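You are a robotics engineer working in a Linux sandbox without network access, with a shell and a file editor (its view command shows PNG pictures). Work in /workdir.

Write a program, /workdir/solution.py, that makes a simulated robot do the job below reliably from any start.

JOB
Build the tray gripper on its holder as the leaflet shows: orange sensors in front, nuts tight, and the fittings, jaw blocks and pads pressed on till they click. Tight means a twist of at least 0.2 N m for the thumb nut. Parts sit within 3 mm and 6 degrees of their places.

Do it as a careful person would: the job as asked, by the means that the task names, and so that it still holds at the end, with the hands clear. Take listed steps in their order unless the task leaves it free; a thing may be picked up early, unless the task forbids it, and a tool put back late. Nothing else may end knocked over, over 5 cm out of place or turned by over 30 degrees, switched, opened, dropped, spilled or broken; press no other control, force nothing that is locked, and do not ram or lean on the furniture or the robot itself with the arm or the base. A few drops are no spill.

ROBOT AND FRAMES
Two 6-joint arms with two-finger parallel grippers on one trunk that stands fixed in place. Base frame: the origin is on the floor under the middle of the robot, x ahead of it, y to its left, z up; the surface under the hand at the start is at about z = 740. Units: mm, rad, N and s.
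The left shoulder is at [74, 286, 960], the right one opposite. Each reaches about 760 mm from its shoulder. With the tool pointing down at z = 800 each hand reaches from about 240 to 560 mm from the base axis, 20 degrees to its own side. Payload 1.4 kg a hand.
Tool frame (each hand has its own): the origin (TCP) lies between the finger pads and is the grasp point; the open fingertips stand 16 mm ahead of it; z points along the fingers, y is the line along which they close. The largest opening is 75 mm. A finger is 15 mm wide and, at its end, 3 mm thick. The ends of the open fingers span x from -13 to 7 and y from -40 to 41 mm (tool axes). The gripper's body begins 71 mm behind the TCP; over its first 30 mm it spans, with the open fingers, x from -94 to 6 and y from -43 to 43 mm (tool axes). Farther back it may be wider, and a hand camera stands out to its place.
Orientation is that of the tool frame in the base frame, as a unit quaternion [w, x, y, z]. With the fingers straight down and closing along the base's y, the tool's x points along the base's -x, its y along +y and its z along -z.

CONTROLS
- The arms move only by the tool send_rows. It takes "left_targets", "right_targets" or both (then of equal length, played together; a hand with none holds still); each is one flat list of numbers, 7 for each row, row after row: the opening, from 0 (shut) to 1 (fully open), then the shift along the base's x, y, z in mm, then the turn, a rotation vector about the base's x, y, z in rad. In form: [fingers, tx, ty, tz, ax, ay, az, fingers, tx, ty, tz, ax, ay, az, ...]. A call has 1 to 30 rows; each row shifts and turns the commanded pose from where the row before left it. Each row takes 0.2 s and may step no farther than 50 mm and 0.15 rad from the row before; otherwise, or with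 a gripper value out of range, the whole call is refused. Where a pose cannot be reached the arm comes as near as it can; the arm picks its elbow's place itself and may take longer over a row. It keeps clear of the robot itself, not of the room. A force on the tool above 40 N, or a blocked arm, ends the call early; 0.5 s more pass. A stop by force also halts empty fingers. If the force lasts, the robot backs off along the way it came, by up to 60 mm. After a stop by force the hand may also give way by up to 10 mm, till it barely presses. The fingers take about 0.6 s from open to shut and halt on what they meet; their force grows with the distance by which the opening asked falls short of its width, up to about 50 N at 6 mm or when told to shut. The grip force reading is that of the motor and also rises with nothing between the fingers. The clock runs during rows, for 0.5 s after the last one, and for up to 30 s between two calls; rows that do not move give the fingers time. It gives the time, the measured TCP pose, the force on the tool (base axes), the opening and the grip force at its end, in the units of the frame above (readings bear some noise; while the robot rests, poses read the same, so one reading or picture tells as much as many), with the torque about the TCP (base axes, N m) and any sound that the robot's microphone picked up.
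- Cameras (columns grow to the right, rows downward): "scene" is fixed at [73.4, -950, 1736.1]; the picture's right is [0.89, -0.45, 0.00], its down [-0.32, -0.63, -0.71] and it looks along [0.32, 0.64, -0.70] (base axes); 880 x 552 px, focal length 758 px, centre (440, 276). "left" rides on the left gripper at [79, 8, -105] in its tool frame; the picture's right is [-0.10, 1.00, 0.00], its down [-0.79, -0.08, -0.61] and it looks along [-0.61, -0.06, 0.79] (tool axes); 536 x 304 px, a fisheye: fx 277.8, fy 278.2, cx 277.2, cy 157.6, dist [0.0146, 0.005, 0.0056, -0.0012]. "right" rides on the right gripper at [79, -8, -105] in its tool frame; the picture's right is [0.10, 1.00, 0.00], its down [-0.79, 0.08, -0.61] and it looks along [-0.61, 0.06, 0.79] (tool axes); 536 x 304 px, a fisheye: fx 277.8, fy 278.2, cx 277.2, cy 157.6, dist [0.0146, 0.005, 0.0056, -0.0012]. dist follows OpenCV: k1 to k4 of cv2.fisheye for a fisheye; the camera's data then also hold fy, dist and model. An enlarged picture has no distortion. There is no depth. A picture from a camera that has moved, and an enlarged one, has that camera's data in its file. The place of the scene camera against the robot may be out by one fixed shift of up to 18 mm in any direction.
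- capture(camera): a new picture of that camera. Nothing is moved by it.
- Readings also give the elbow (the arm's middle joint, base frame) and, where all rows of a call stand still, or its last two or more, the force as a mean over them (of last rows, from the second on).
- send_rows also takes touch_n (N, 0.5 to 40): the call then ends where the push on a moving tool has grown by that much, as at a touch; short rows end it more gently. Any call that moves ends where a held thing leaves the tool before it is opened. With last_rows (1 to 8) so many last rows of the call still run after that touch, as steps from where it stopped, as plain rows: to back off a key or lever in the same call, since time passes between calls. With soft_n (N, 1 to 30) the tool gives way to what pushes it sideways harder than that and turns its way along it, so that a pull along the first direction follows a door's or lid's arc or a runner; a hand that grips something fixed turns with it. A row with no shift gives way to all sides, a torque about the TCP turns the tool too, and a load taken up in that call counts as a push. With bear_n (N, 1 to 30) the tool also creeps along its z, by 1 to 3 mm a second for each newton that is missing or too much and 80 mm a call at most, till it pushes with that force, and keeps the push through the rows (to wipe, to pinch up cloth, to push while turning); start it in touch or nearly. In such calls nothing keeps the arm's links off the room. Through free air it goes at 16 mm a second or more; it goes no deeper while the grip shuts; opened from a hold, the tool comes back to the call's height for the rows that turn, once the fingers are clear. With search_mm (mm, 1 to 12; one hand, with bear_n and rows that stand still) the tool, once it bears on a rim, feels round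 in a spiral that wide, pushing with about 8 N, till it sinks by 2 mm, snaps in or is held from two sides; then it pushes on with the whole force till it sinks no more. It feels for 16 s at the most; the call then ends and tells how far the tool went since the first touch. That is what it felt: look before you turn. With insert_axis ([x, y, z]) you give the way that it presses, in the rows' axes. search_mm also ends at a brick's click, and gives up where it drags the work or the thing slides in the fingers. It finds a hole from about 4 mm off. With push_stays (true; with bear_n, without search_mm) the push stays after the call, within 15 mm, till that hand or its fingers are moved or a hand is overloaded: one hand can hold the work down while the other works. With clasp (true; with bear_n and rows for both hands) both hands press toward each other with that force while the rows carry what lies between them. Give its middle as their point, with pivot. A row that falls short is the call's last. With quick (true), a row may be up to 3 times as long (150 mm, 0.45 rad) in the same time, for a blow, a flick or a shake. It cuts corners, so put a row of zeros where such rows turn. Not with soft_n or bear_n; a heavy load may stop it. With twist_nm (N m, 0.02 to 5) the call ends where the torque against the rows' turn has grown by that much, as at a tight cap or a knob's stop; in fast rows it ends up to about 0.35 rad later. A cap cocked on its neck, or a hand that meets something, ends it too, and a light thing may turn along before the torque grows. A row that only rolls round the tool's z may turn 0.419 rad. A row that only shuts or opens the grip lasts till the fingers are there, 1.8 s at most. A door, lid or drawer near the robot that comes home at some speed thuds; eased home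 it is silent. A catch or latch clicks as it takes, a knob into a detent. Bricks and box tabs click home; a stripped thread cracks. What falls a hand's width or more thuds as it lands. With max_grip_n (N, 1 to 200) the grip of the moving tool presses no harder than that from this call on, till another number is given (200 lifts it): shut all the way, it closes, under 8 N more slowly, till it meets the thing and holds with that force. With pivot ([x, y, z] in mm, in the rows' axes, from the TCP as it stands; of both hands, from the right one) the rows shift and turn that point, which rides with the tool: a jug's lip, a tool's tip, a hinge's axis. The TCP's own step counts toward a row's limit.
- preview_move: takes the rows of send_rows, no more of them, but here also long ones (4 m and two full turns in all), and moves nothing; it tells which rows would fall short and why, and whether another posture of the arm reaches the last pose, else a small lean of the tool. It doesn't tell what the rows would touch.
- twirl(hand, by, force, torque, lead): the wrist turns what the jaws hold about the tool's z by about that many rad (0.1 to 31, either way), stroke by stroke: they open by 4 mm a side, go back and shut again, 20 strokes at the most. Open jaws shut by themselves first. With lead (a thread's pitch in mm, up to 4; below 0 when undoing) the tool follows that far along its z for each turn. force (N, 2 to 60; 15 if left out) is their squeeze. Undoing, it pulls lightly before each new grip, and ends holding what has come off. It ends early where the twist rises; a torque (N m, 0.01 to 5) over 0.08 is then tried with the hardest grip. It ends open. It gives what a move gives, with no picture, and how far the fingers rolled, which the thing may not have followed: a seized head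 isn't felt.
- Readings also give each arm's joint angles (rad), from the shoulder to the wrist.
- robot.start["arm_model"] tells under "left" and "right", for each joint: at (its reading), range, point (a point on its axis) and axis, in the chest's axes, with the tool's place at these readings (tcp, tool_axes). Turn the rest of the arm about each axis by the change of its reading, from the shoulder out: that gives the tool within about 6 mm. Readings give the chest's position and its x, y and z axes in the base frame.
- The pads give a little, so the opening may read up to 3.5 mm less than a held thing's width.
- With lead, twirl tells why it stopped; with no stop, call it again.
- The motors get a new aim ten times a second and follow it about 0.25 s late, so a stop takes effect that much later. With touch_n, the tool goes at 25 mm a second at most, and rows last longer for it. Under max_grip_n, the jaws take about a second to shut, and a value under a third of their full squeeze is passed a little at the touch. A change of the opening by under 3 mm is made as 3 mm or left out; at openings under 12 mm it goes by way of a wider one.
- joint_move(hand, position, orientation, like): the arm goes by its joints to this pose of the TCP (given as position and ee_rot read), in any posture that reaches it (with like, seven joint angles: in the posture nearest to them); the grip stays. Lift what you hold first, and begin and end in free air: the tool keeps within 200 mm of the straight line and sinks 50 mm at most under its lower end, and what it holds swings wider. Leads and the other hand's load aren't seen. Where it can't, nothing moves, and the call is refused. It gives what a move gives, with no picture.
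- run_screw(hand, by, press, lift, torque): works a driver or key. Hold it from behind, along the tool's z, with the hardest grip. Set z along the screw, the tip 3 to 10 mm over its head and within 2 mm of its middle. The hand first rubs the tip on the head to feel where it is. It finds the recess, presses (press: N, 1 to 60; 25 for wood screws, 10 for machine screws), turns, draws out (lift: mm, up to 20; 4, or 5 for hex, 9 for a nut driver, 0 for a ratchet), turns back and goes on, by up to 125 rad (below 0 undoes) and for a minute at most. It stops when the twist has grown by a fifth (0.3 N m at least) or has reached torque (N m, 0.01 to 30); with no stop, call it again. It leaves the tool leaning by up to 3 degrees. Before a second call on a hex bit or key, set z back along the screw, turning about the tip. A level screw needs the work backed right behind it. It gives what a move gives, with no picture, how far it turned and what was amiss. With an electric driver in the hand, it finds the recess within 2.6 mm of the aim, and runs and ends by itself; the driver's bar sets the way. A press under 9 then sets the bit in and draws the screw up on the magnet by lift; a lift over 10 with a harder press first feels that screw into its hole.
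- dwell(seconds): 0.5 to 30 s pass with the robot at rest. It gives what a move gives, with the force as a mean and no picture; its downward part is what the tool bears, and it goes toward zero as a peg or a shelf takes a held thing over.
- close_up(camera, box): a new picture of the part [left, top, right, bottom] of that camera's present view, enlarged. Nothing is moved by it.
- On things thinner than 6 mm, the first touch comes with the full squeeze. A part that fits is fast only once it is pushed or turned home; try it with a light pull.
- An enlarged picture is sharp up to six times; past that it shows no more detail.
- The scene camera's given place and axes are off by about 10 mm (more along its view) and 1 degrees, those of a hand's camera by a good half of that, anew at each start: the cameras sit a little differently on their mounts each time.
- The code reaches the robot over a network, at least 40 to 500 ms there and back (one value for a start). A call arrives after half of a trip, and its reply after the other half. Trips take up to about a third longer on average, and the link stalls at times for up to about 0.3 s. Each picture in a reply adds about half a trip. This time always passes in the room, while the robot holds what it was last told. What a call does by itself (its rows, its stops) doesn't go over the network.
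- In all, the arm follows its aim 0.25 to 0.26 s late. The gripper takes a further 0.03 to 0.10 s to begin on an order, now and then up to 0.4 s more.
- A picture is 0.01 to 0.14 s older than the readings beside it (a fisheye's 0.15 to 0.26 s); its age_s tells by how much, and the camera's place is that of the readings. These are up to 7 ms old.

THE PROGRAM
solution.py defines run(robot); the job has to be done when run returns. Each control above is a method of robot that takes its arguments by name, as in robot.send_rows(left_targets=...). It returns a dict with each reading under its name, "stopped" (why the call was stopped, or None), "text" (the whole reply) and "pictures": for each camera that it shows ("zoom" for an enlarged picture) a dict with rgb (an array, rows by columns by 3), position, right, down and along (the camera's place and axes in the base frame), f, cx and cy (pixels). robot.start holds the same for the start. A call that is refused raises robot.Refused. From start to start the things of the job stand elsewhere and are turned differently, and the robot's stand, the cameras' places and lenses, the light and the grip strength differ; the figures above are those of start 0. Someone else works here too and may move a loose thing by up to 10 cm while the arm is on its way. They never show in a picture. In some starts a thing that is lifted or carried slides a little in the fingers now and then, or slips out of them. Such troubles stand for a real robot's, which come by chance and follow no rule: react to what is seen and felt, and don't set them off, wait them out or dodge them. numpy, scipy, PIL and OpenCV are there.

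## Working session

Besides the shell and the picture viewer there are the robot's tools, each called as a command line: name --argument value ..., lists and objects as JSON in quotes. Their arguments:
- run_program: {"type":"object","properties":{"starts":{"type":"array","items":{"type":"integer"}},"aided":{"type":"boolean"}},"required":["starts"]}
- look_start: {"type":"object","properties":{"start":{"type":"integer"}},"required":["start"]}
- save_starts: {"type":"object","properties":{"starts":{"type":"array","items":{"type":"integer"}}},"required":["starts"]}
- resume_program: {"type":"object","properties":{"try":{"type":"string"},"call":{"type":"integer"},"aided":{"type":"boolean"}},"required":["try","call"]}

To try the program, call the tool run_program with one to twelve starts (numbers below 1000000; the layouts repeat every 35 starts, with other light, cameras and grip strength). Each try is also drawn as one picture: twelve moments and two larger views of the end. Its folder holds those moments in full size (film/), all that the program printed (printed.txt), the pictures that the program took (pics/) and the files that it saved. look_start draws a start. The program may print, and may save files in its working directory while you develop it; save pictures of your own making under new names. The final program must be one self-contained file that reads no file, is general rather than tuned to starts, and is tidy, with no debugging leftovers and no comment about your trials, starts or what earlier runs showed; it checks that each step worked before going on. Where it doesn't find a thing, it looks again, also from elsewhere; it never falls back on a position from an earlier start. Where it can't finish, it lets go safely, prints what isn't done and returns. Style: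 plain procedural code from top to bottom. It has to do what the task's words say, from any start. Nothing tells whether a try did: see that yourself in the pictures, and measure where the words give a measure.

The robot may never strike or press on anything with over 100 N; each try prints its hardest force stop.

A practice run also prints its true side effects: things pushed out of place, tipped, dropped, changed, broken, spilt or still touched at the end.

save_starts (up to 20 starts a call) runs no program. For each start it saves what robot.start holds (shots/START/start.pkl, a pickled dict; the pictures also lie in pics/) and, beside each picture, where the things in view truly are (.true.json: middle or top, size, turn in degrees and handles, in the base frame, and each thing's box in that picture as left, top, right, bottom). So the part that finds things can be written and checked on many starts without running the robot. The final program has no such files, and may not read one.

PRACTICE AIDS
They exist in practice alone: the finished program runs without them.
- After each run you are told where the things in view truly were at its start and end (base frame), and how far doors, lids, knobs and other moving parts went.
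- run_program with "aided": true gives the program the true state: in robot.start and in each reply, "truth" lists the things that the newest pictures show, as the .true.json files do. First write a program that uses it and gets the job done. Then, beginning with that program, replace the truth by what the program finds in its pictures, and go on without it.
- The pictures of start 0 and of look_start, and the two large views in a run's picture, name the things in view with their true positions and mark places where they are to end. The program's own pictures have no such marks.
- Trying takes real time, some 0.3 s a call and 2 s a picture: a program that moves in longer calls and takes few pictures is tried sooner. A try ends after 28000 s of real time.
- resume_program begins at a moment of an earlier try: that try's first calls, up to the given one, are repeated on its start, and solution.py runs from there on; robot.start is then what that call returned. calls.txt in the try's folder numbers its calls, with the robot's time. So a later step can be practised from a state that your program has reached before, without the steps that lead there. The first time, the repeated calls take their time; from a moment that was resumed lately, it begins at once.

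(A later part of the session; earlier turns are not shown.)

```bash
cd /workdir; wc -l src/*.py; cat dev/e3.py; cat dev/hook.py
```

```text
   105 src/10_frames.py
   207 src/20_shapes.py
   100 src/25_parts.py
    59 src/30_arm.py
   169 src/40_filter.py
   499 src/50_vision.py
   130 src/55_fallen.py
   329 src/60_plan.py
   269 src/70_motion.py
   375 src/80_work.py
    83 src/90_run.py
  2325 total
# drop test: every part is let fall once on its way
RND=np.random.default_rng(int(time.time()*1000)%100000)
DROP=globals().get('DROP',KINDS)
def _via(r,name,k):
    if name=='send_rows' and D.get('drop') is not None:
        key=[a for a in k if 'targets' in a][0];arm=world[key.split('_')[0]];rows=np.reshape(k[key],(-1,7)).copy()
        if arm['holds']:
            way=np.cumsum(length(rows[:,1:4]))
            if way[-1]<D['drop']: D['drop']-=way[-1]
            else:
                i=int(np.argmax(way>=D['drop']));D['drop']=None;rows=rows[:i+3];rows[i+1 if i+1<len(rows) else i:,0]=min((arm['width']+5)/75,1)
                r.send_rows(**{key:rows.ravel().tolist()});D['calls']+=1
                out=r.send_rows(**{key:[0.]*7});out['stopped']='DROPPED';return out
    return getattr(r,name)(**k)
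D['via']=_via
_hold=hold
def hold(arm,thing,leg):
    _hold(arm,thing,leg)
    if D.pop('arm',None):
        far=length(leg['target'][:3,3]-pose(thing)[:3,3])+30
        while (d:=RND.exponential(170)+10)>far: pass
        D['drop']=d;L('WILL DROP after',round(d),'of',round(far))
_insp=inspect
def inspect(arm,pic):
    _insp(arm,pic);k=D.get('kind')
    if k in missing() and D['extra']<3:
        D['extra']+=1;L('EXTRA');c=project(arm['lens'],apply(inverse(pose(arm['camera'])),TABLE_GRID[world['odds0'].argmax()]))
        snap(arm);tr=[t for t in D['shown'] or [] if NAMES.get(t['name'])==k and 'box' in t]
        snap(arm,np.array([c-150,c+150]))
        tr=[t for t in tr if all(length(middle(o)-t['centre'])>25 for o in things(k))]
        for t in tr[:1]:
            L('TRUE',t);snap(arm,np.reshape(t['box'],(2,2))+[[-10,-10],[10,10]],70)
_fg=forget
def forget(t): _fg(t);world['odds0']=world['odds'].copy()
_seek=seek
def seek(kinds,views): _seek(kinds,min(views,globals().get('VIEWS',4)))
_tk=take
def take(*a):
    D['tries']+=1
    if D['tries']>globals().get('TRIES',7): raise StopIteration
    return _tk(*a)
def tighten(thing,step): return True
_fp=fit_part
def fit_part(step):
    k=step['kind'];D.update(arm=k in DROP,drop=None,kind=k,extra=0,tries=0);world['odds0']=world['odds'].copy()
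    try: ok=_fp(step)
    except StopIteration: ok=False
    D['kind']=None
    for h in HANDS:
        if world[h]['holds']: put_away(world[h])
    if not ok:
        bad=[t for t in world['things'] if t['kind']==k and not t['done']];bad=min(bad,key=lambda t:(t['known'],-t.get('seen',0)))
        bad['done']=True
        if not bad['known']: world['things']=[t for t in world['things'] if t is not bad]
    print(k,'ok' if ok else 'FAILED');return ok
def main():
    survey()
    for step in world['steps']:
        below=[s for s in world['steps'] if s['kind']==step['under']]
        under=min(below,key=lambda s:length(s['place'][:3,3]-step['place'][:3,3]),default=None)
        if step['kind'] in globals().get('SKIP',()) or under and under['part'] is None: continue
        step['on']=under['part'] if under else things('holder')[0];step['seat']=inverse(under['place'])@step['place'] if under else step['place']
        if not fit_part(step) and step['kind'] in('adapter','head'): break
    finish()
# ---- dev hook
import os,pickle,time,json,traceback,sys
NAMES={'adapter plate':'adapter','gripper head':'head','dowel pin':'dowel','finger plate':'plate','lock pin':'pin','tray sensor':'sensor','rubber buffer':'buffer','thumb nut':'nut','air fitting':'fitting','jaw block':'jaw','finger pad':'pad'}
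np.set_printoptions(precision=2,suppress=True,linewidth=200)
D=dict(calls=0,t0=time.time(),pic=None,key=None,truth={},clock=0,depth=0,n=0)
_log=open('log.txt','w',buffering=1)
def L(*a): print(f"{time.time()-D['t0']:6.1f} c{D['calls']}"+' '*(1+D['depth']),*a,file=_log)
def _key(r): return 'k%.1f_%d_%d'%(r['clock'],sum(r['left_position'])*10,sum(r['right_position'])*10)
def _nearest(r):
    import glob
    fs=sorted(glob.glob('/workdir/snaps/k*.pkl'),key=os.path.getmtime)[::-1];best=None
    for f in fs:
        c,a,b=map(float,os.path.basename(f)[1:-4].split('_'))
        if abs(a-sum(r['left_position'])*10)<60 and abs(b-sum(r['right_position'])*10)<60:
            w=pickle.load(open(f,'rb'));d=sum(length(w[h]['read'][:3,3]-r[h+'_position']) for h in HANDS)+abs(c-r['clock'])/100
            if best is None or d<best[0]: best=(d,f,w)
    L('RESUME',best[:2]);return best[2]
def overlay(pic,rgb):
    im=cv2.convertScaleAbs(np.asarray(rgb)[...,::-1].copy(),alpha=1.25)
    for t in things()+[pic['arm']]:
        body=pic['hand'] if t['kind']=='hand' else SHAPES[t['kind']]
        C=relation(t,pic['arm']['camera'])[0]
        if not inside(pic,project(pic,apply(C,body['edges'][::3,:3]))).any(): continue
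        p,d,_=in_view(pic,body,C,bodies(but=[t]))
        col=(0,0,255) if t.get('seen')==pic['no'] else (0,255,255)
        for a in project(pic,apply(C,p)): cv2.circle(im,tuple(int(v) for v in a*16),14,col,-1,cv2.LINE_AA,4)
    return im
def flush():
    if D['pic'] is not None:
        pic,rgb,n=D['pic'];D['pic']=None;os.makedirs('ov',exist_ok=True)
        cv2.imwrite('ov/%03d.jpg'%n,overlay(pic,rgb),[1,88])
def desc(T): return f"{T[:3,3].round(1)} yaw{np.arctan2(T[1,0],T[0,0])/DEG:.1f} tilt{np.arccos(np.clip(T[2,2],-1,1))/DEG:.1f}"
class Rob:
    def __init__(s,r): s.r=r;s.start=r.start;s.Refused=r.Refused
    def __getattr__(s,name):
        def f(**k):
            flush();r=D['via'](s.r,name,k) if 'via' in D else getattr(s.r,name)(**k);D['calls']+=1
            if 'pictures' in r and r['pictures']: D['shown']=r.get('truth')
            for t in r.get('truth') or []: D['truth'].setdefault(NAMES.get(t['name'],t['name']),{})[tuple(t.get('centre',()))]=t
            D['last']=r
            if 'clock' in r:
                D['key']=_key(r);D['keycall']=D['calls'];D['clock']=r['clock']
                h=k.get('hand') or ('left' if 'left_targets' in k else 'right');rows=np.reshape(k.get(h+'_targets',np.zeros(7)),(-1,7))
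                opt={a:(np.round(b,2).tolist() if isinstance(b,list) else b) for a,b in k.items() if 'targets' not in a}
                known=('left','right','clock','chest','stopped','text','pictures','truth')
                extra={a:b for a,b in r.items() if not a.startswith(known)}
                L(name[:5],h[0],f"n{len(rows)} o{rows[0,0]*75:.0f}",rows[:,1:4].sum(0).round(1),opt or '','->',f"t{r['clock']:.1f}",r[h+'_position'],'F',r[h+'_force'],'T',r[h+'_torque'],'gap',r[h+'_finger_gap'],r[h+'_gripper_force'],(r['stopped'] or '').replace('; the commanded pose is now the measured one',' [reset]').replace("the force on the tool changed by as much as was asked; the commanded pose now lies on the row's line, as far along as the tool got",'TOUCH').replace('stopped in ','').replace(' (right hand)','').replace(' (left hand)',''),extra or '')
                tx=[l for l in r['text'].split('\n') if l.strip() and not l.startswith(('left','right','clock','chest','stopped'))]
                tx+=[l for l in r['text'].split('\n') if 'since the first' in l and l not in tx]
                if tx: L('   TEXT',' | '.join(tx)[:700])
            elif 'heard' in r['text']: L('   TEXT',r['text'][:300])
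            return r
        return f
_rp=read_picture
def read_picture(arm,data):
    flush();pic=_rp(arm,data);D['n']+=1;D['pic']=(pic,data['rgb'],D['n']);pic['no']=world['pictures'];L('PIC',D['n'],arm['name'][0],'fish' if 'dist' in pic else 'zoom f%.0f'%pic['f'][0])
    if os.path.exists('/workdir/dev/KEEP'):
        os.makedirs('st',exist_ok=True);pickle.dump((_state(),arm['name'],{**{k:v for k,v in data.items() if k!='rgb'},'truth':D.get('shown')},cv2.imencode('.png',np.asarray(data['rgb']))[1]),open('st/%03d.pkl'%D['n'],'wb'))
    return pic
_tf=try_fit
def try_fit(pic,thing,*extra):
    f=_tf(pic,thing,*extra)
    if f:
        C=relation(thing,pic['arm']['camera'])[0];m=SHAPES[thing['kind']]['middle'];d=pose(pic['arm']['camera'])[:3,:3]@(apply(f['C'],m)-apply(C,m))
        L('   fit',thing['kind'],('wide' if extra[0]==thing['at'] else 'wobble') if extra else '',f"n{f['count']} e{f['edges']:.2f} c{f['colours']:.2f} s{f['surprise']:.1f} r{f['reach']:.0f}",d.round(1),f"{length(turn_vector(C[:3,:3].T@f['C'][:3,:3]))/DEG:.1f}deg")
    return f
def _state():
    w={k:v for k,v in world.items() if k not in('robot','grips')};w['P']=w['P'].copy();return w
def _short(a):
    if isinstance(a,dict): return a.get('name') or a.get('kind') or ('leg' if 'grip' in a else 'pic')
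    if isinstance(a,np.ndarray): return desc(a) if a.shape==(4,4) else a.round(2) if a.size<7 else 'arr'
    return round(a,2) if isinstance(a,float) else a if isinstance(a,(int,str,bool,type(None),np.bool_)) else type(a).__name__
def trace(name,snap=False,after=None):
    g=globals()
    if name not in g: return
    f=g[name]
    def w(*a,**k):
        if snap and D['key']:
            os.makedirs('/workdir/snaps',exist_ok=True);pickle.dump(_state(),open(f"/workdir/snaps/{D['key']}.pkl",'wb'));L('SNAP call',D['keycall'])
        L('>',name,*[_short(x) for x in a]);D['depth']+=1
        try: r=f(*a,**k)
        finally: D['depth']-=1
        L('<',name,_short(r),after(r,*a) if after else '');return r
    g[name]=w
trace('settle',after=lambda r,p,t,f:f"{desc(pose(t))} mid {middle(t).round(1)} n{f['count']} e{f['edges']:.2f} c{f['colours']:.2f} sc{f['scale']:.2f}")
for _n in('survey','travel','take','set_down','install','tighten','twist_home','put_away','slide_in','find_mouth','bring','press_on_top','check_load','go_and_see','make_fast'): trace(_n)
trace('push_in',after=lambda r,arm,step,f:desc(inverse(seat_of(step))@pose(arm['holds'])) if arm['holds'] else '')
trace('lean_in',after=lambda r,arm,step,*f:desc(inverse(seat_of(step))@pose(arm['holds'])) if arm['holds'] else '')
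trace('find_on_seat',after=lambda r,arm,t,step,*a:desc(inverse(seat_of(step))@pose(t)))
trace('forget')
trace('look_at_seat',after=lambda r,arm,t,step,*d:desc(inverse(seat_of(step))@pose(t)))
trace('fit_part',True)
def tdesc(T): return f"t{np.degrees(np.arccos(np.clip(-T[2,2],-1,1)))*(1 if T[2,0]<=0.01 else -1):.0f}s{np.degrees(np.arcsin(np.clip(abs(T[2,1]),0,1))):.0f}"
def _leg(t,r): return f"{middle(t).round()} cost{r['cost']:.1f} {r['arm']['name']} w{r['width']} sl{r['slack']} sk{r['skew']/DEG:.0f} {tdesc(pose(t)@r['spin']@r['grip'])}>{tdesc(r['target']@r['grip'])} "+('final' if r['final'] else desc(r['target']))
trace('next_leg',after=lambda r,*a:_leg(*r) if r else '')
def report():
    for t in things():
        tr=D['truth'].get(t['kind']);m=middle(t)
        if tr:
            c=min(tr,key=lambda c:length(m-c));L('TRUTH',t['kind'],desc(pose(t)),'err',(m-c).round(1),'true',c,tr[c].get('yaw'),tr[c].get('tilt'))
        else: L('EST',t['kind'],desc(pose(t)))
    L('missing',missing());print('missing',missing())
def main(): build();finish()
def run(robot):
    rob=Rob(robot)
    try:
        if robot.start.get('clock',0)>0:
            world.clear();world.update(_nearest(robot.start),robot=rob,grips={});note(robot.start);D['key']=_key(robot.start);D['keycall']=0
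        else: begin(rob)
        main()
    except Exception: L(traceback.format_exc());print(traceback.format_exc()[-900:])
    flush();report();print('real %.0f s, clock %.0f, calls %d, pics %d'%(time.time()-D['t0'],D['clock'],D['calls'],D['n']))
```

```bash
cd /workdir; cat src/10_frames.py src/20_shapes.py src/25_parts.py
```

```text
"""Builds the tray gripper on its holder, in the order of the leaflet.

The hand cameras find every thing by fitting its shape to the edges and colours of a picture.
One Kalman filter holds the places of all things and the errors of both arms and cameras.
A planner picks the arm and the grip for each part, and sets the part down to take it anew
where no single grip serves. Units are mm, rad, N and s; frames are 4 x 4 matrices.
"""
import cv2
import numpy as np
from scipy.spatial import ConvexHull
from scipy.spatial.transform import Rotation

TABLE = 740.0
HANDS = ("left", "right")
X, Y, Z = np.eye(3)
DEG = np.pi / 180

world = {}  # all that is known at present; filled by begin()


# ---------------------------------------------------------------------------------- frames

def length(v):
    return np.sqrt(np.sum(np.square(v), axis=-1))


def unit(v):
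    return v / (length(v)[..., None] + 1e-12)


def turn(v):
    """The rotation matrices of rotation vectors."""
    v = np.asarray(v, float)
    return cv2.Rodrigues(v)[0] if v.ndim == 1 else Rotation.from_rotvec(v).as_matrix()


def turn_vector(R):
    return Rotation.from_matrix(R).as_rotvec()


def frame(R=np.eye(3), p=(0, 0, 0)):
    R, p = np.asarray(R, float), np.asarray(p, float)
    T = np.zeros(np.broadcast_shapes(R.shape[:-2], p.shape[:-1]) + (4, 4))
    T[..., :3, :3], T[..., :3, 3], T[..., 3, 3] = R, p, 1
    return T


def shift(p):
    return frame(p=p)


def about(axis, angle):
    return frame(turn(np.multiply.outer(angle, axis)))


def inverse(T):
    R = np.swapaxes(T[..., :3, :3], -1, -2)
    return frame(R, -(R @ T[..., :3, 3:])[..., 0])


def apply(T, points):
    points = np.asarray(points, float)
    origin = T[..., :3, 3] if points.ndim == 1 else T[..., None, :3, 3]
    return points @ np.swapaxes(T[..., :3, :3], -1, -2) + origin


def twist(x):
    """The frame of a small shift and turn, given as six numbers."""
    return frame(turn(x[..., 3:]), x[..., :3])


def untwist(T):
    return np.concatenate([T[..., :3, 3], turn_vector(T[..., :3, :3])], axis=-1)


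def adjoint(T):
    """Carries twists from the frame T to the frame that T is given in."""
    R, A = T[:3, :3], np.zeros((6, 6))
    A[:3, :3], A[3:, 3:], A[:3, 3:] = R, R, np.cross(T[:3, 3], R.T).T
    return A


def spread(point, along, around):
    """The covariance of a frame that may shift, and turn (in degrees) about one of its points."""
    A = adjoint(shift(point))
    sigma = np.r_[np.broadcast_to(along, 3), np.broadcast_to(around, 3) * DEG]
    return A @ np.diag(sigma ** 2) @ A.T


def between(start, end, count):
    """That many frames on the straight way from start to end."""
    shares = np.arange(1., count + 1)[:, None] / count
    spin = turn_vector(end[:3, :3] @ start[:3, :3].T)
    return frame(turn(shares * spin) @ start[:3, :3], start[:3, 3] + shares * (end[:3, 3] - start[:3, 3]))


def angle_between(T, U):
    return length(turn_vector(np.swapaxes(T[..., :3, :3], -1, -2) @ U[..., :3, :3]))


def square_frame(R, p):
    u, _, vt = np.linalg.svd(R)
    return frame(u @ vt, p)


# ---------------------------------------------------------------------------------- shapes
# A piece of a shape has convex solids (corner points), edges (point, direction and the normals
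# of the two faces), rods (foot, top and radius; their outline depends on the view) and patches
# (point, normal and colour). Bare metal mirrors the table, so it has a colour only on top.

GREEN, GREY, DARK, LIGHT, BLUE, YELLOW, ORANGE, RED, METAL, PLAIN = range(10)


def solid(corners):
    return {"solids": [np.array(corners, float)]}


def edge(a, b, normal, other=None):
    a, b = np.array(a, float), np.array(b, float)
    count = int(max(2, min(length(b - a) / 1.5, 10), length(b - a) / 7))
    faces = [*unit(b - a), *normal, *(normal if other is None else other)]
    return {"edges": [[*(a + (b - a) * (i + .5) / count), *faces] for i in range(count)]}


def ring(centre, radius, normal=Z, colour=None, rim=False):
    """A circle on a face: a hole, a disc, or with rim the end of a rod."""
    u = unit(np.cross(normal, Y if abs(normal[0]) > .9 else X))
    angles = (np.arange(20 if radius > 6 else 14) + .5) * 2 * np.pi / (20 if radius > 6 else 14)
    outs = np.outer(np.cos(angles), u) + np.outer(np.sin(angles), np.cross(normal, u))
    edges = [[*(centre + radius * o), *np.cross(normal, o), *normal, *(o if rim else normal)] for o in outs]
    patches = [[*(centre + .45 * radius * o), *normal, colour] for o in outs[::4] if colour is not None]
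    return {"edges": edges, "patches": patches, "discs": [[*centre, radius]] if not rim else []}


def box(low, high, colour=PLAIN, edges=True):
    ends, piece = np.array([low, high], float), {"edges": [], "patches": []}
    size = ends[1] - ends[0]
    gap = max(3, np.sqrt(size @ np.roll(size, 1) / 70))
    for a in range(3):
        b, c = (a + 1) % 3, (a + 2) % 3
        grid = [ends[0, k] + size[k] * (np.arange(n) + .5) / n for k in (b, c) for n in [max(1, round(size[k] / gap))]]
        for i in (0, 1):
            normal = np.eye(3)[a] * (2 * i - 1)
            piece["patches"] += [[*np.roll([ends[i, a], u, v], a), *normal, colour] for u in grid[0] for v in grid[1]]
            for j in (0, 1) if edges else ():
                p, q = (np.roll([ends[i, a], ends[j, b], ends[k, c]], a) for k in (0, 1))
                piece["edges"] += edge(p, q, normal, np.eye(3)[b] * (2 * j - 1))["edges"]
    return {**piece, **solid([[x, y, z] for x in ends[:, 0] for y in ends[:, 1] for z in ends[:, 2]])}


def rod(foot, radius, height, colour, rims=(0, 1), sides=16):
    """An upright cylinder; with six sides a hexagon, which shows no outline."""
    foot = np.array(foot, float)
    outs = about(Z, np.arange(sides) * 2 * np.pi / sides)[:, :3, 0]
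    levels = max(1, round(height / 4))
    piece = solid([foot + radius * o + h * Z for o in outs for h in (0, height)])
    piece["patches"] = [[*(foot + radius * o + (i + .5) / levels * height * Z), *o, colour]
                        for o in outs[::2 if sides > 12 else 1] for i in range(levels)]
    piece["edges"] = [e for i in rims for e in ring(foot + i * height * Z, radius, (2 * i - 1) * Z, rim=True)["edges"]]
    piece["rods"] = [[*foot, *(foot + height * Z), radius]] if sides > 6 and height > 2 else []
    return piece


def stem(radius, height, tip=1.2):
    """A bare pin with a chamfered tip at the origin."""
    return [rod((0, 0, tip), radius, height - tip, METAL, (0,)), rod((0, 0, 0), radius - 1.2, tip, PLAIN, (), 6)]


def face(centre, inner, outer, normal, colour):
    """Colour patches on a flat ring."""
    outs = about(Z, np.arange(8) * np.pi / 4)[:, :3, 0]
    return {"patches": [[*(centre + (inner + (outer - inner) * k) * o), *normal, colour] for o in outs for k in (.3, .7)]}


def moved(piece, T):
    R, out = T[:3, :3], {"solids": [apply(T, corners) for corners in piece.get("solids", [])]}
    for key, places, directions in (("edges", [0], [3, 6, 9]), ("patches", [0], [3]), ("rods", [0, 3], []), ("discs", [0], [])):
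        rows = np.array(piece.get(key, []), float)
        for i in places + directions if len(rows) else []:
            rows[:, i:i + 3] = rows[:, i:i + 3] @ R.T + (T[:3, 3] if i in places else 0)
        out[key] = list(rows)
    return out


def planes_of(corners):
    planes = ConvexHull(corners).equations
    return planes[np.unique(planes.round(3) + 0., axis=0, return_index=True)[1]]


def shape(*pieces):
    """Joins pieces to one shape, ready for use."""
    out = {"solids": [s for piece in pieces for s in piece.get("solids", [])]}
    for key, width in (("edges", 12), ("patches", 7), ("rods", 7), ("discs", 4)):
        out[key] = np.array([row for piece in pieces for row in piece.get(key, [])], float).reshape(-1, width)
    out["planes"] = [planes_of(corners) for corners in out["solids"]]
    points, keep = out["patches"][:, :3], np.ones(len(out["patches"]), bool)
    for disc in out["discs"]:
        distance = length(points - disc[:3])
        keep &= (distance > disc[3] + .5) | np.isclose(distance, .45 * disc[3])
    for planes in out["planes"]:
        keep &= depth_outside(planes, points + .5 * out["patches"][:, 3:6]) > 0
    out["patches"] = out["patches"][keep]
    out["corners"], out["boxes"] = np.vstack(out["solids"]), [(c.min(0), c.max(0)) for c in out["solids"]]
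    out["low"], out["high"] = out["corners"].min(0), out["corners"].max(0)
    out["middle"], out["radius"] = (out["low"] + out["high"]) / 2, length(out["high"] - out["low"]) / 2
    return out


def depth_outside(planes, points):
    return (points @ planes[:, :3].T + planes[:, 3]).max(-1)


def both(make):
    return [piece for side in (-1, 1) for piece in make(side)]


def tabs(axis, reach):
    """The two low tabs by which a fixture is screwed to the table."""
    ends = np.array([[reach, -13, 0], [reach + 23, 13, 6]])[:, [axis, 1 - axis, 2]]
    return [moved(box(*ends, edges=False), about(Z, angle)) for angle in (0, np.pi)]


def plate_shape():
    outline = [(-30, 0), (30, 0), (32, 2), (32, 108), (30, 110), (-30, 110), (-32, 108), (-32, 2)]
    pieces = [solid([(x, y, z) for x, z in outline for y in (-2, 2)]),
              {"patches": box((-30, -2, 0), (30, 2, 110), METAL)["patches"]}]
    for side in (-1, 1):
        y, normal = 2 * side, side * Y
        pieces.append(ring(np.r_[0, y, 10], 2.75, normal))
        for (a, b), (c, d), other in zip(outline[::2], outline[1::2], (-Z, X, Z, -X)):
            pieces.append(edge((a, y, b), (c, y, d), normal, other))
        for s in (-1, 1):
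            pieces += [edge((s * x, y, 38), (s * x, y, 79), normal) for x in (4.95, 23.2)]
            pieces += [edge((s * 10.5, y, z), (s * 17.5, y, z), normal) for z in (32.1, 84.3)]
    return shape(*pieces)


def nut_shape():
    corners = about(Z, (np.arange(12) + .5) * np.pi / 6)[:, :3, 0] * 13
    pieces = [solid([c + z * Z for c in corners for z in (4.9, 15)]), rod((0, 0, 0), 8, 4.9, YELLOW, (0,)),
              ring(15 * Z, 3.3), ring(0 * Z, 3.3, -Z), face(15 * Z, 4, 12.5, Z, YELLOW), face(4.9 * Z, 8, 12.5, -Z, YELLOW),
              {"rods": [[0, 0, 4.9, 0, 0, 15, 12.85]]}]
    for a, b in zip(corners, np.roll(corners, 1, axis=0)):
        out = unit(a + b)
        pieces += [edge(a + z * Z, b + z * Z, normal, out) for z, normal in ((4.9, -Z), (15, Z))]
        pieces.append({"patches": [[*((a + b) / 2 + 10 * Z), *out, YELLOW]]})
    return shape(*pieces)


SHAPES = {
    "holder": shape(
        box((-54.6, -79.7, .6), (54.6, 79.7, 7.4), GREY), box((-27, -55, 7.4), (27, 55, 40), METAL),
        {"patches": [[-27, y, z, -1, 0, 0, YELLOW] for y in range(-36, 37, 6) for z in (18, 30)]},
        *both(lambda s: [rod((0, 42 * s, 40), 2.9, 54.3, PLAIN, (0,)), ring(np.r_[0, 42 * s, 95.5], 2),
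                         ring(np.r_[15, 13 * s, 40], 4.3, Z, DARK)])),
    "rack": shape(box((-44, -96, 0), (44, 96, 18), LIGHT), *tabs(1, 96),
                  *both(lambda s: [ring(np.r_[24 * s, y, 18], 4.4) for y in (-72, -24, 24, 72)])),
    "stand": shape(box((-43, -41, 0), (43, 41, 24), LIGHT), *tabs(0, 43)),
    "block": shape(box((-11, -30, 0), (11, 30, 34), LIGHT), *tabs(0, 11)),
    "leaflet": shape(
        solid([(x, y, z) for y in (-210, 210) for x, z in ((0, 0), (0, 5), (149, 262), (260, 0))]),
        edge((0, -210, 5), (0, 210, 5), (-.87, 0, .5)),
        *both(lambda s: [edge((0, 210 * s, 5), (58, 210 * s, 105), (-.87, 0, .5))]),
        {"patches": [[.577 * z - 4, y, z, -.87, 0, .5, LIGHT] for y in range(-195, 196, 26) for z in (11, 40)]
         + [[-10, y, 0, *Z, GREEN] for y in range(-195, 196, 18)]
         + [[x, y, 0, *Z, GREEN] for y in (-224, 224) for x in range(0, 30, 6)]}),
    "dowel": shape(rod((0, 0, 1.35), 4, 27.9, METAL), rod((0, 0, 0), 2.7, 30.6, PLAIN, (), 6),
                   ring(30.6 * Z, 2.7, Z, METAL), ring(0 * Z, 2.7, -Z, METAL)),
    "adapter": shape(box((-26, -55, 0), (26, 55, 10), DARK),
                     *both(lambda s: [ring(np.r_[x, y * s, z], r, normal) for x, y, r in ((0, 42, 3.44), (15, 13, 4.3))
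                                      for z, normal in ((10, Z), (0, -Z))])),
    "head": shape(box((-26, -90, 0), (26, 90, 32), METAL),
                  *both(lambda s: [ring(np.r_[0, 42 * s, 32], 3.35, Z, DARK), ring(np.r_[-6, 14 * s, 32], 4.12),
                                   ring(np.r_[0, 42 * s, 0], 3.35, -Z, DARK), ring(np.r_[15, 13 * s, 0], 4.3, -Z)]),
                  *both(lambda s: both(lambda t: [rod((15 * t, 75 * s, 32), 2.9, 8, PLAIN, (0,), 8),
                                                  ring(np.r_[15 * t, 75 * s, 41], 1.85)]))),
    "nut": nut_shape(),
    "fitting": shape(*stem(4, 12), rod((0, 0, 12), 8.5, 9, PLAIN, (), 6),
                     rod((0, 0, 21), 6.9, 10.2, METAL, ()), rod((0, 0, 31.2), 7.45, 2.6, BLUE),
                     ring(34.3 * Z, 3.9, Z, DARK), face(34.3 * Z, 4.2, 7, Z, BLUE)),
    "jaw": shape(box((-58, -12, 0), (58, 12, 32), BLUE),
                 *both(lambda s: [ring(np.r_[47 * s, 0, 32], 4.35), ring(np.r_[0, 12 * s, 22], 2.75, s * Y),
                                  ring(np.r_[15 * s, 0, 0], 3.2, -Z),
                                  edge((-32.6, 2.53 * s, 32), (32.6, 2.53 * s, 32), Z),
                                  edge((32.6 * s, -2.5, 32), (32.6 * s, 2.5, 32), Z)])),
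    "buffer": shape(*stem(4, 13), rod((0, 0, 13), 8, 1.5, PLAIN, ()), rod((0, 0, 14.5), 8, 16, DARK),
                    rod((0, 0, 30.5), 5.5, 2.5, DARK, (1,), 6), face(33 * Z, 0, 5.5, Z, DARK)),
    "sensor": shape(*stem(4, 13), rod((0, 0, 13), 8.1, 4, PLAIN, (), 6),
                    rod((0, 0, 17), 6.4, 29.2, ORANGE), ring(47.1 * Z, 5.3), ring(47.3 * Z, 3.96, Z, DARK)),
    "plate": plate_shape(),
    "pin": shape(*stem(2.5, 25.4, 1.6), rod((0, 0, 25.4), 7, 14.1, RED), rod((0, 0, 39.5), 5.5, 1.5, RED, (1,), 6),
                 face(41 * Z, 0, 5.5, Z, RED), face(25 * Z, 3, 7, -Z, RED)),
    "pad": shape(box((-37, -8, 0), (37, 8, 18.6), LIGHT), *both(lambda s: [edge((-32, 2.3 * s, 0), (32, 2.3 * s, 0), -Z)])),
}
SHELF = shape(box((-120, -430, 700), (178, 430, 865)))

# A finger, level by level: z, the x of its back edge and its thickness. Its front is at x = 6.
FINGER = np.array([(16, -6, 2.4), (13, -10, 2.8), (-15, -32, 8.6), (-36, -57, 17), (-48, -97, 21.5), (-64, -97, 23.5)])


def hand_shape(gap):
    """The gripper in the tool frame, with the finger edges that its own camera sees."""
    pieces = [box((-98, -46, -88), (7, 46, -63), edges=False), rod((-44, 0, -200), 32, 112, PLAIN, ())]
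    for side in (-1, 1):
        corners = np.array([[[x, side * (gap / 2 + y), z] for x in (back, 6) for y in (0, thick)] for z, back, thick in FINGER])
        pieces += [solid(corners[i:j].reshape(-1, 3)) for i, j in ((0, 3), (2, 4), (3, 6))]
        lines = [((6, 2.74, 13), (6, 6.3, -8)), ((6, 8.6, -16), (6, 20.5, -45))]
        lines += [((-3, 0, 16), (3, 0, 16)), ((-10, 0, 13), (-31, 0, -15))] if gap > 40 else []
        pieces += [edge(*((x, side * (gap / 2 + y), z) for x, y, z in line), (.7, 0, -.7)) for line in lines]
    return shape(*pieces)


# ---------------------------------------------------------------------------------- parts
# Every part goes in along its own -z. Per kind: how it can rest on the table, the colour that
# gives it away, its mass in kg, how many equal sides it has about z, how far it slides home,
# and where it is pinched: (point, closing axis, width, half sizes of the pinched face, cost).

def tipped(*degrees):
    return [about(Y, angle * DEG) for angle in degrees]


def rolled(*degrees):
    return [about(X, angle * DEG) for angle in degrees]


def level_pin(centre, side):
    """The frame of a lock pin whose knob starts at centre and points to that side."""
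    return shift(centre) @ about(X, -side * np.pi / 2) @ shift(-25 * Z)


ROUND = 24
KINDS = {
    "holder": dict(rests=tipped(0), colour=YELLOW),
    "rack": dict(rests=tipped(0), colour=ORANGE),
    "block": dict(rests=tipped(0), colour=RED),
    "leaflet": dict(rests=tipped(0), colour=LIGHT),
    "stand": dict(rests=tipped(0), colour=LIGHT),
    "head": dict(rests=tipped(0, 90, -90, 180) + rolled(90), colour=LIGHT, mass=.7, sides=1, travel=45.5,
                 pinches=[((0, y, 20), X, 52, (0, 40, 11), abs(y) / 12) for y in (0, -45, 45)]
                 + [((0, y, 16), Z, 32, (24, 14, 0), 3) for y in (-52, 52)]),
    "adapter": dict(rests=tipped(0), colour=DARK, mass=.15, sides=1, travel=55.5,
                    pinches=[((0, y, 6), X, 52, (0, 25, 4), abs(y) / 20) for y in (0, -30, 30)]),
    "jaw": dict(rests=rolled(0, 90) + tipped(90), colour=BLUE, mass=.15, sides=2, travel=9, resists=4,
                pinches=[((x, 0, z), Y, 24, (14, 0, 12), abs(x) / 15) for x, z in ((0, 20), (-44, 16), (44, 16))]
                + [((x, 0, 16), Z, 32, (12, 11, 0), 1 + abs(x) / 15) for x in (0, -46, 46)]),
    "nut": dict(rests=tipped(0, 180, 90, 46), colour=YELLOW, mass=.03, sides=12, travel=13.5, resists=6, thread=6, play=(1, 1, 8),
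                pinches=[((0, 0, 10), Y, 25.1, (3, 0, 5), 0)]),
    "pad": dict(rests=rolled(0, 90) + tipped(90), colour=LIGHT, mass=.02, sides=2, travel=10, resists=4,
                pinches=[((x, 0, 11), Y, 16, (12, 0, 7), abs(x) / 10) for x in (0, -24, 24)]
                + [((x, 0, 9.4), Z, 18.6, (12, 7, 0), 2) for x in (0, -24, 24)]),
    "buffer": dict(rests=tipped(0, 90, 75, 180), colour=DARK, mass=.01, sides=ROUND, travel=13,
                   pinches=[((0, 0, 22.5), Y, 16, (0, 0, 7), 0)]),
    "sensor": dict(rests=tipped(92, 76, 0, 180), colour=ORANGE, mass=.02, sides=ROUND, travel=13,
                   pinches=[((0, 0, z), Y, 13, (0, 0, 9), (z - 29) / 30) for z in (29, 37)]),
    "fitting": dict(rests=tipped(90, 75, 0, 180), colour=BLUE, mass=.02, sides=ROUND, travel=12, resists=5,
                    pinches=[((0, 0, 28), Y, 14.9, (0, 0, 5.5), 0)]),
    "pin": dict(rests=tipped(90, 80, 180), colour=RED, mass=.01, sides=ROUND, travel=25,
                pinches=[((0, 0, 33), Y, 14, (0, 0, 6.5), 0)]),
    "plate": dict(rests=rolled(90), colour=LIGHT, mass=.07, sides=2, travel=20, play=(1.6, .5, .4),
                  pinches=[((x, 0, 97), Y, 4, (14, 0, 11), abs(x) / 20) for x in (0, -18, 18)]
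                  + [((0, 0, z), X, 64, (0, 2, 20), 2) for z in (60, 88)]),
    "dowel": dict(rests=tipped(0, 90), colour=GREY, mass=.01, sides=ROUND, travel=12,
                  pinches=[((0, 0, 24), Y, 8, (0, 0, 5.5), 0)]),
}

# How a part may be set down on its way, and what the risk of that costs.
LAYOVERS = {kind: list(zip(rests, prices)) for kind, rests, prices in (
    ("head", tipped(0, 90, -90) + rolled(90), (0, 3, 3, 6)), ("adapter", tipped(0), (0,)),
    ("jaw", rolled(0, 90) + tipped(90), (0, 0, 3)), ("pad", rolled(0, 90) + tipped(90), (0, 0, 5)),
    ("nut", tipped(0, 90, 102), (0, 6, 8)), ("plate", rolled(90), (6,)), ("dowel", tipped(0, 90), (1, 6)),
    ("buffer", tipped(0, 90, 110), (1, 4, 9)), ("sensor", tipped(92), (3,)),
    ("fitting", tipped(90, 110), (3, 9)), ("pin", tipped(90, 110), (2, 9)))}

# What the fixtures hold at first, in their own frames.
KIT = {
    "rack": [(kind, shift((x, y, z))) for kind, y, z in (("sensor", -24, 5), ("fitting", 24, 6)) for x in (-24, 24)],
    "stand": [("plate", shift((0, y, 4))) for y in (-22, 22)],
    "block": [("pin", level_pin((0, 30.8 * side, 23.7), side)) for side in (-1, 1)],
}
FIXTURES = ("holder", "rack", "block", "leaflet", "stand")
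FILLED = {kind: shape(SHAPES[kind], *(moved(SHAPES[part], T) for part, T in KIT[kind])) for kind in KIT}

# The leaflet's steps: each part with its seat in the holder's frame (x to the back, y to the left),
# and the kind of thing that it sits on.
STEPS = (
    [("dowel", shift((15, y, 28)), "holder") for y in (-13, 13)]
    + [("adapter", shift((0, 0, 40)), "holder"), ("head", shift((0, 0, 50)), "holder")]
    + [("nut", shift((0, y, 82)), "holder") for y in (-42, 42)]
    + [("fitting", shift((-6, y, 70)), "head") for y in (-14, 14)]
    + [("jaw", shift((0, y, 82)), "head") for y in (-75, 75)]
    + [("buffer", shift((47, y, 101)), "jaw") for y in (-75, 75)]
    + [("sensor", shift((-47, y, 101)), "jaw") for y in (-75, 75)]
    + [("plate", shift((0, y, 94)), "jaw") for y in (-75, 75)]
    + [("pin", level_pin((0, 87 * side, 104), side), "jaw") for side in (-1, 1)]
    + [("pad", shift((0, y, 194)), "plate") for y in (-75, 75)])

CLICKING = ("fitting", "jaw", "pad")
PRESSES = (15, 21, 27, 33)  # the forces by which they are pressed on, one after the other
PITCH = 1.  # of the studs' thread

# Half turns after which a part looks much the same.
FLIPS = {"head": (Z,), "adapter": (X, Y, Z), "jaw": (X,), "pad": (X,), "plate": (X,)}


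def resting(kind, R, x=0., y=0.):
    """The frame of a thing that lies on the table, turned by R, with its middle over x, y."""
    body = SHAPES[kind]
    middle = R[:3, :3] @ (body["middle"] * (kind not in FIXTURES))
    lowest = 0 if kind in FIXTURES else (body["corners"] @ R[2, :3]).min()
    return frame(R[:3, :3], (x - middle[0], y - middle[1], TABLE - lowest))
```

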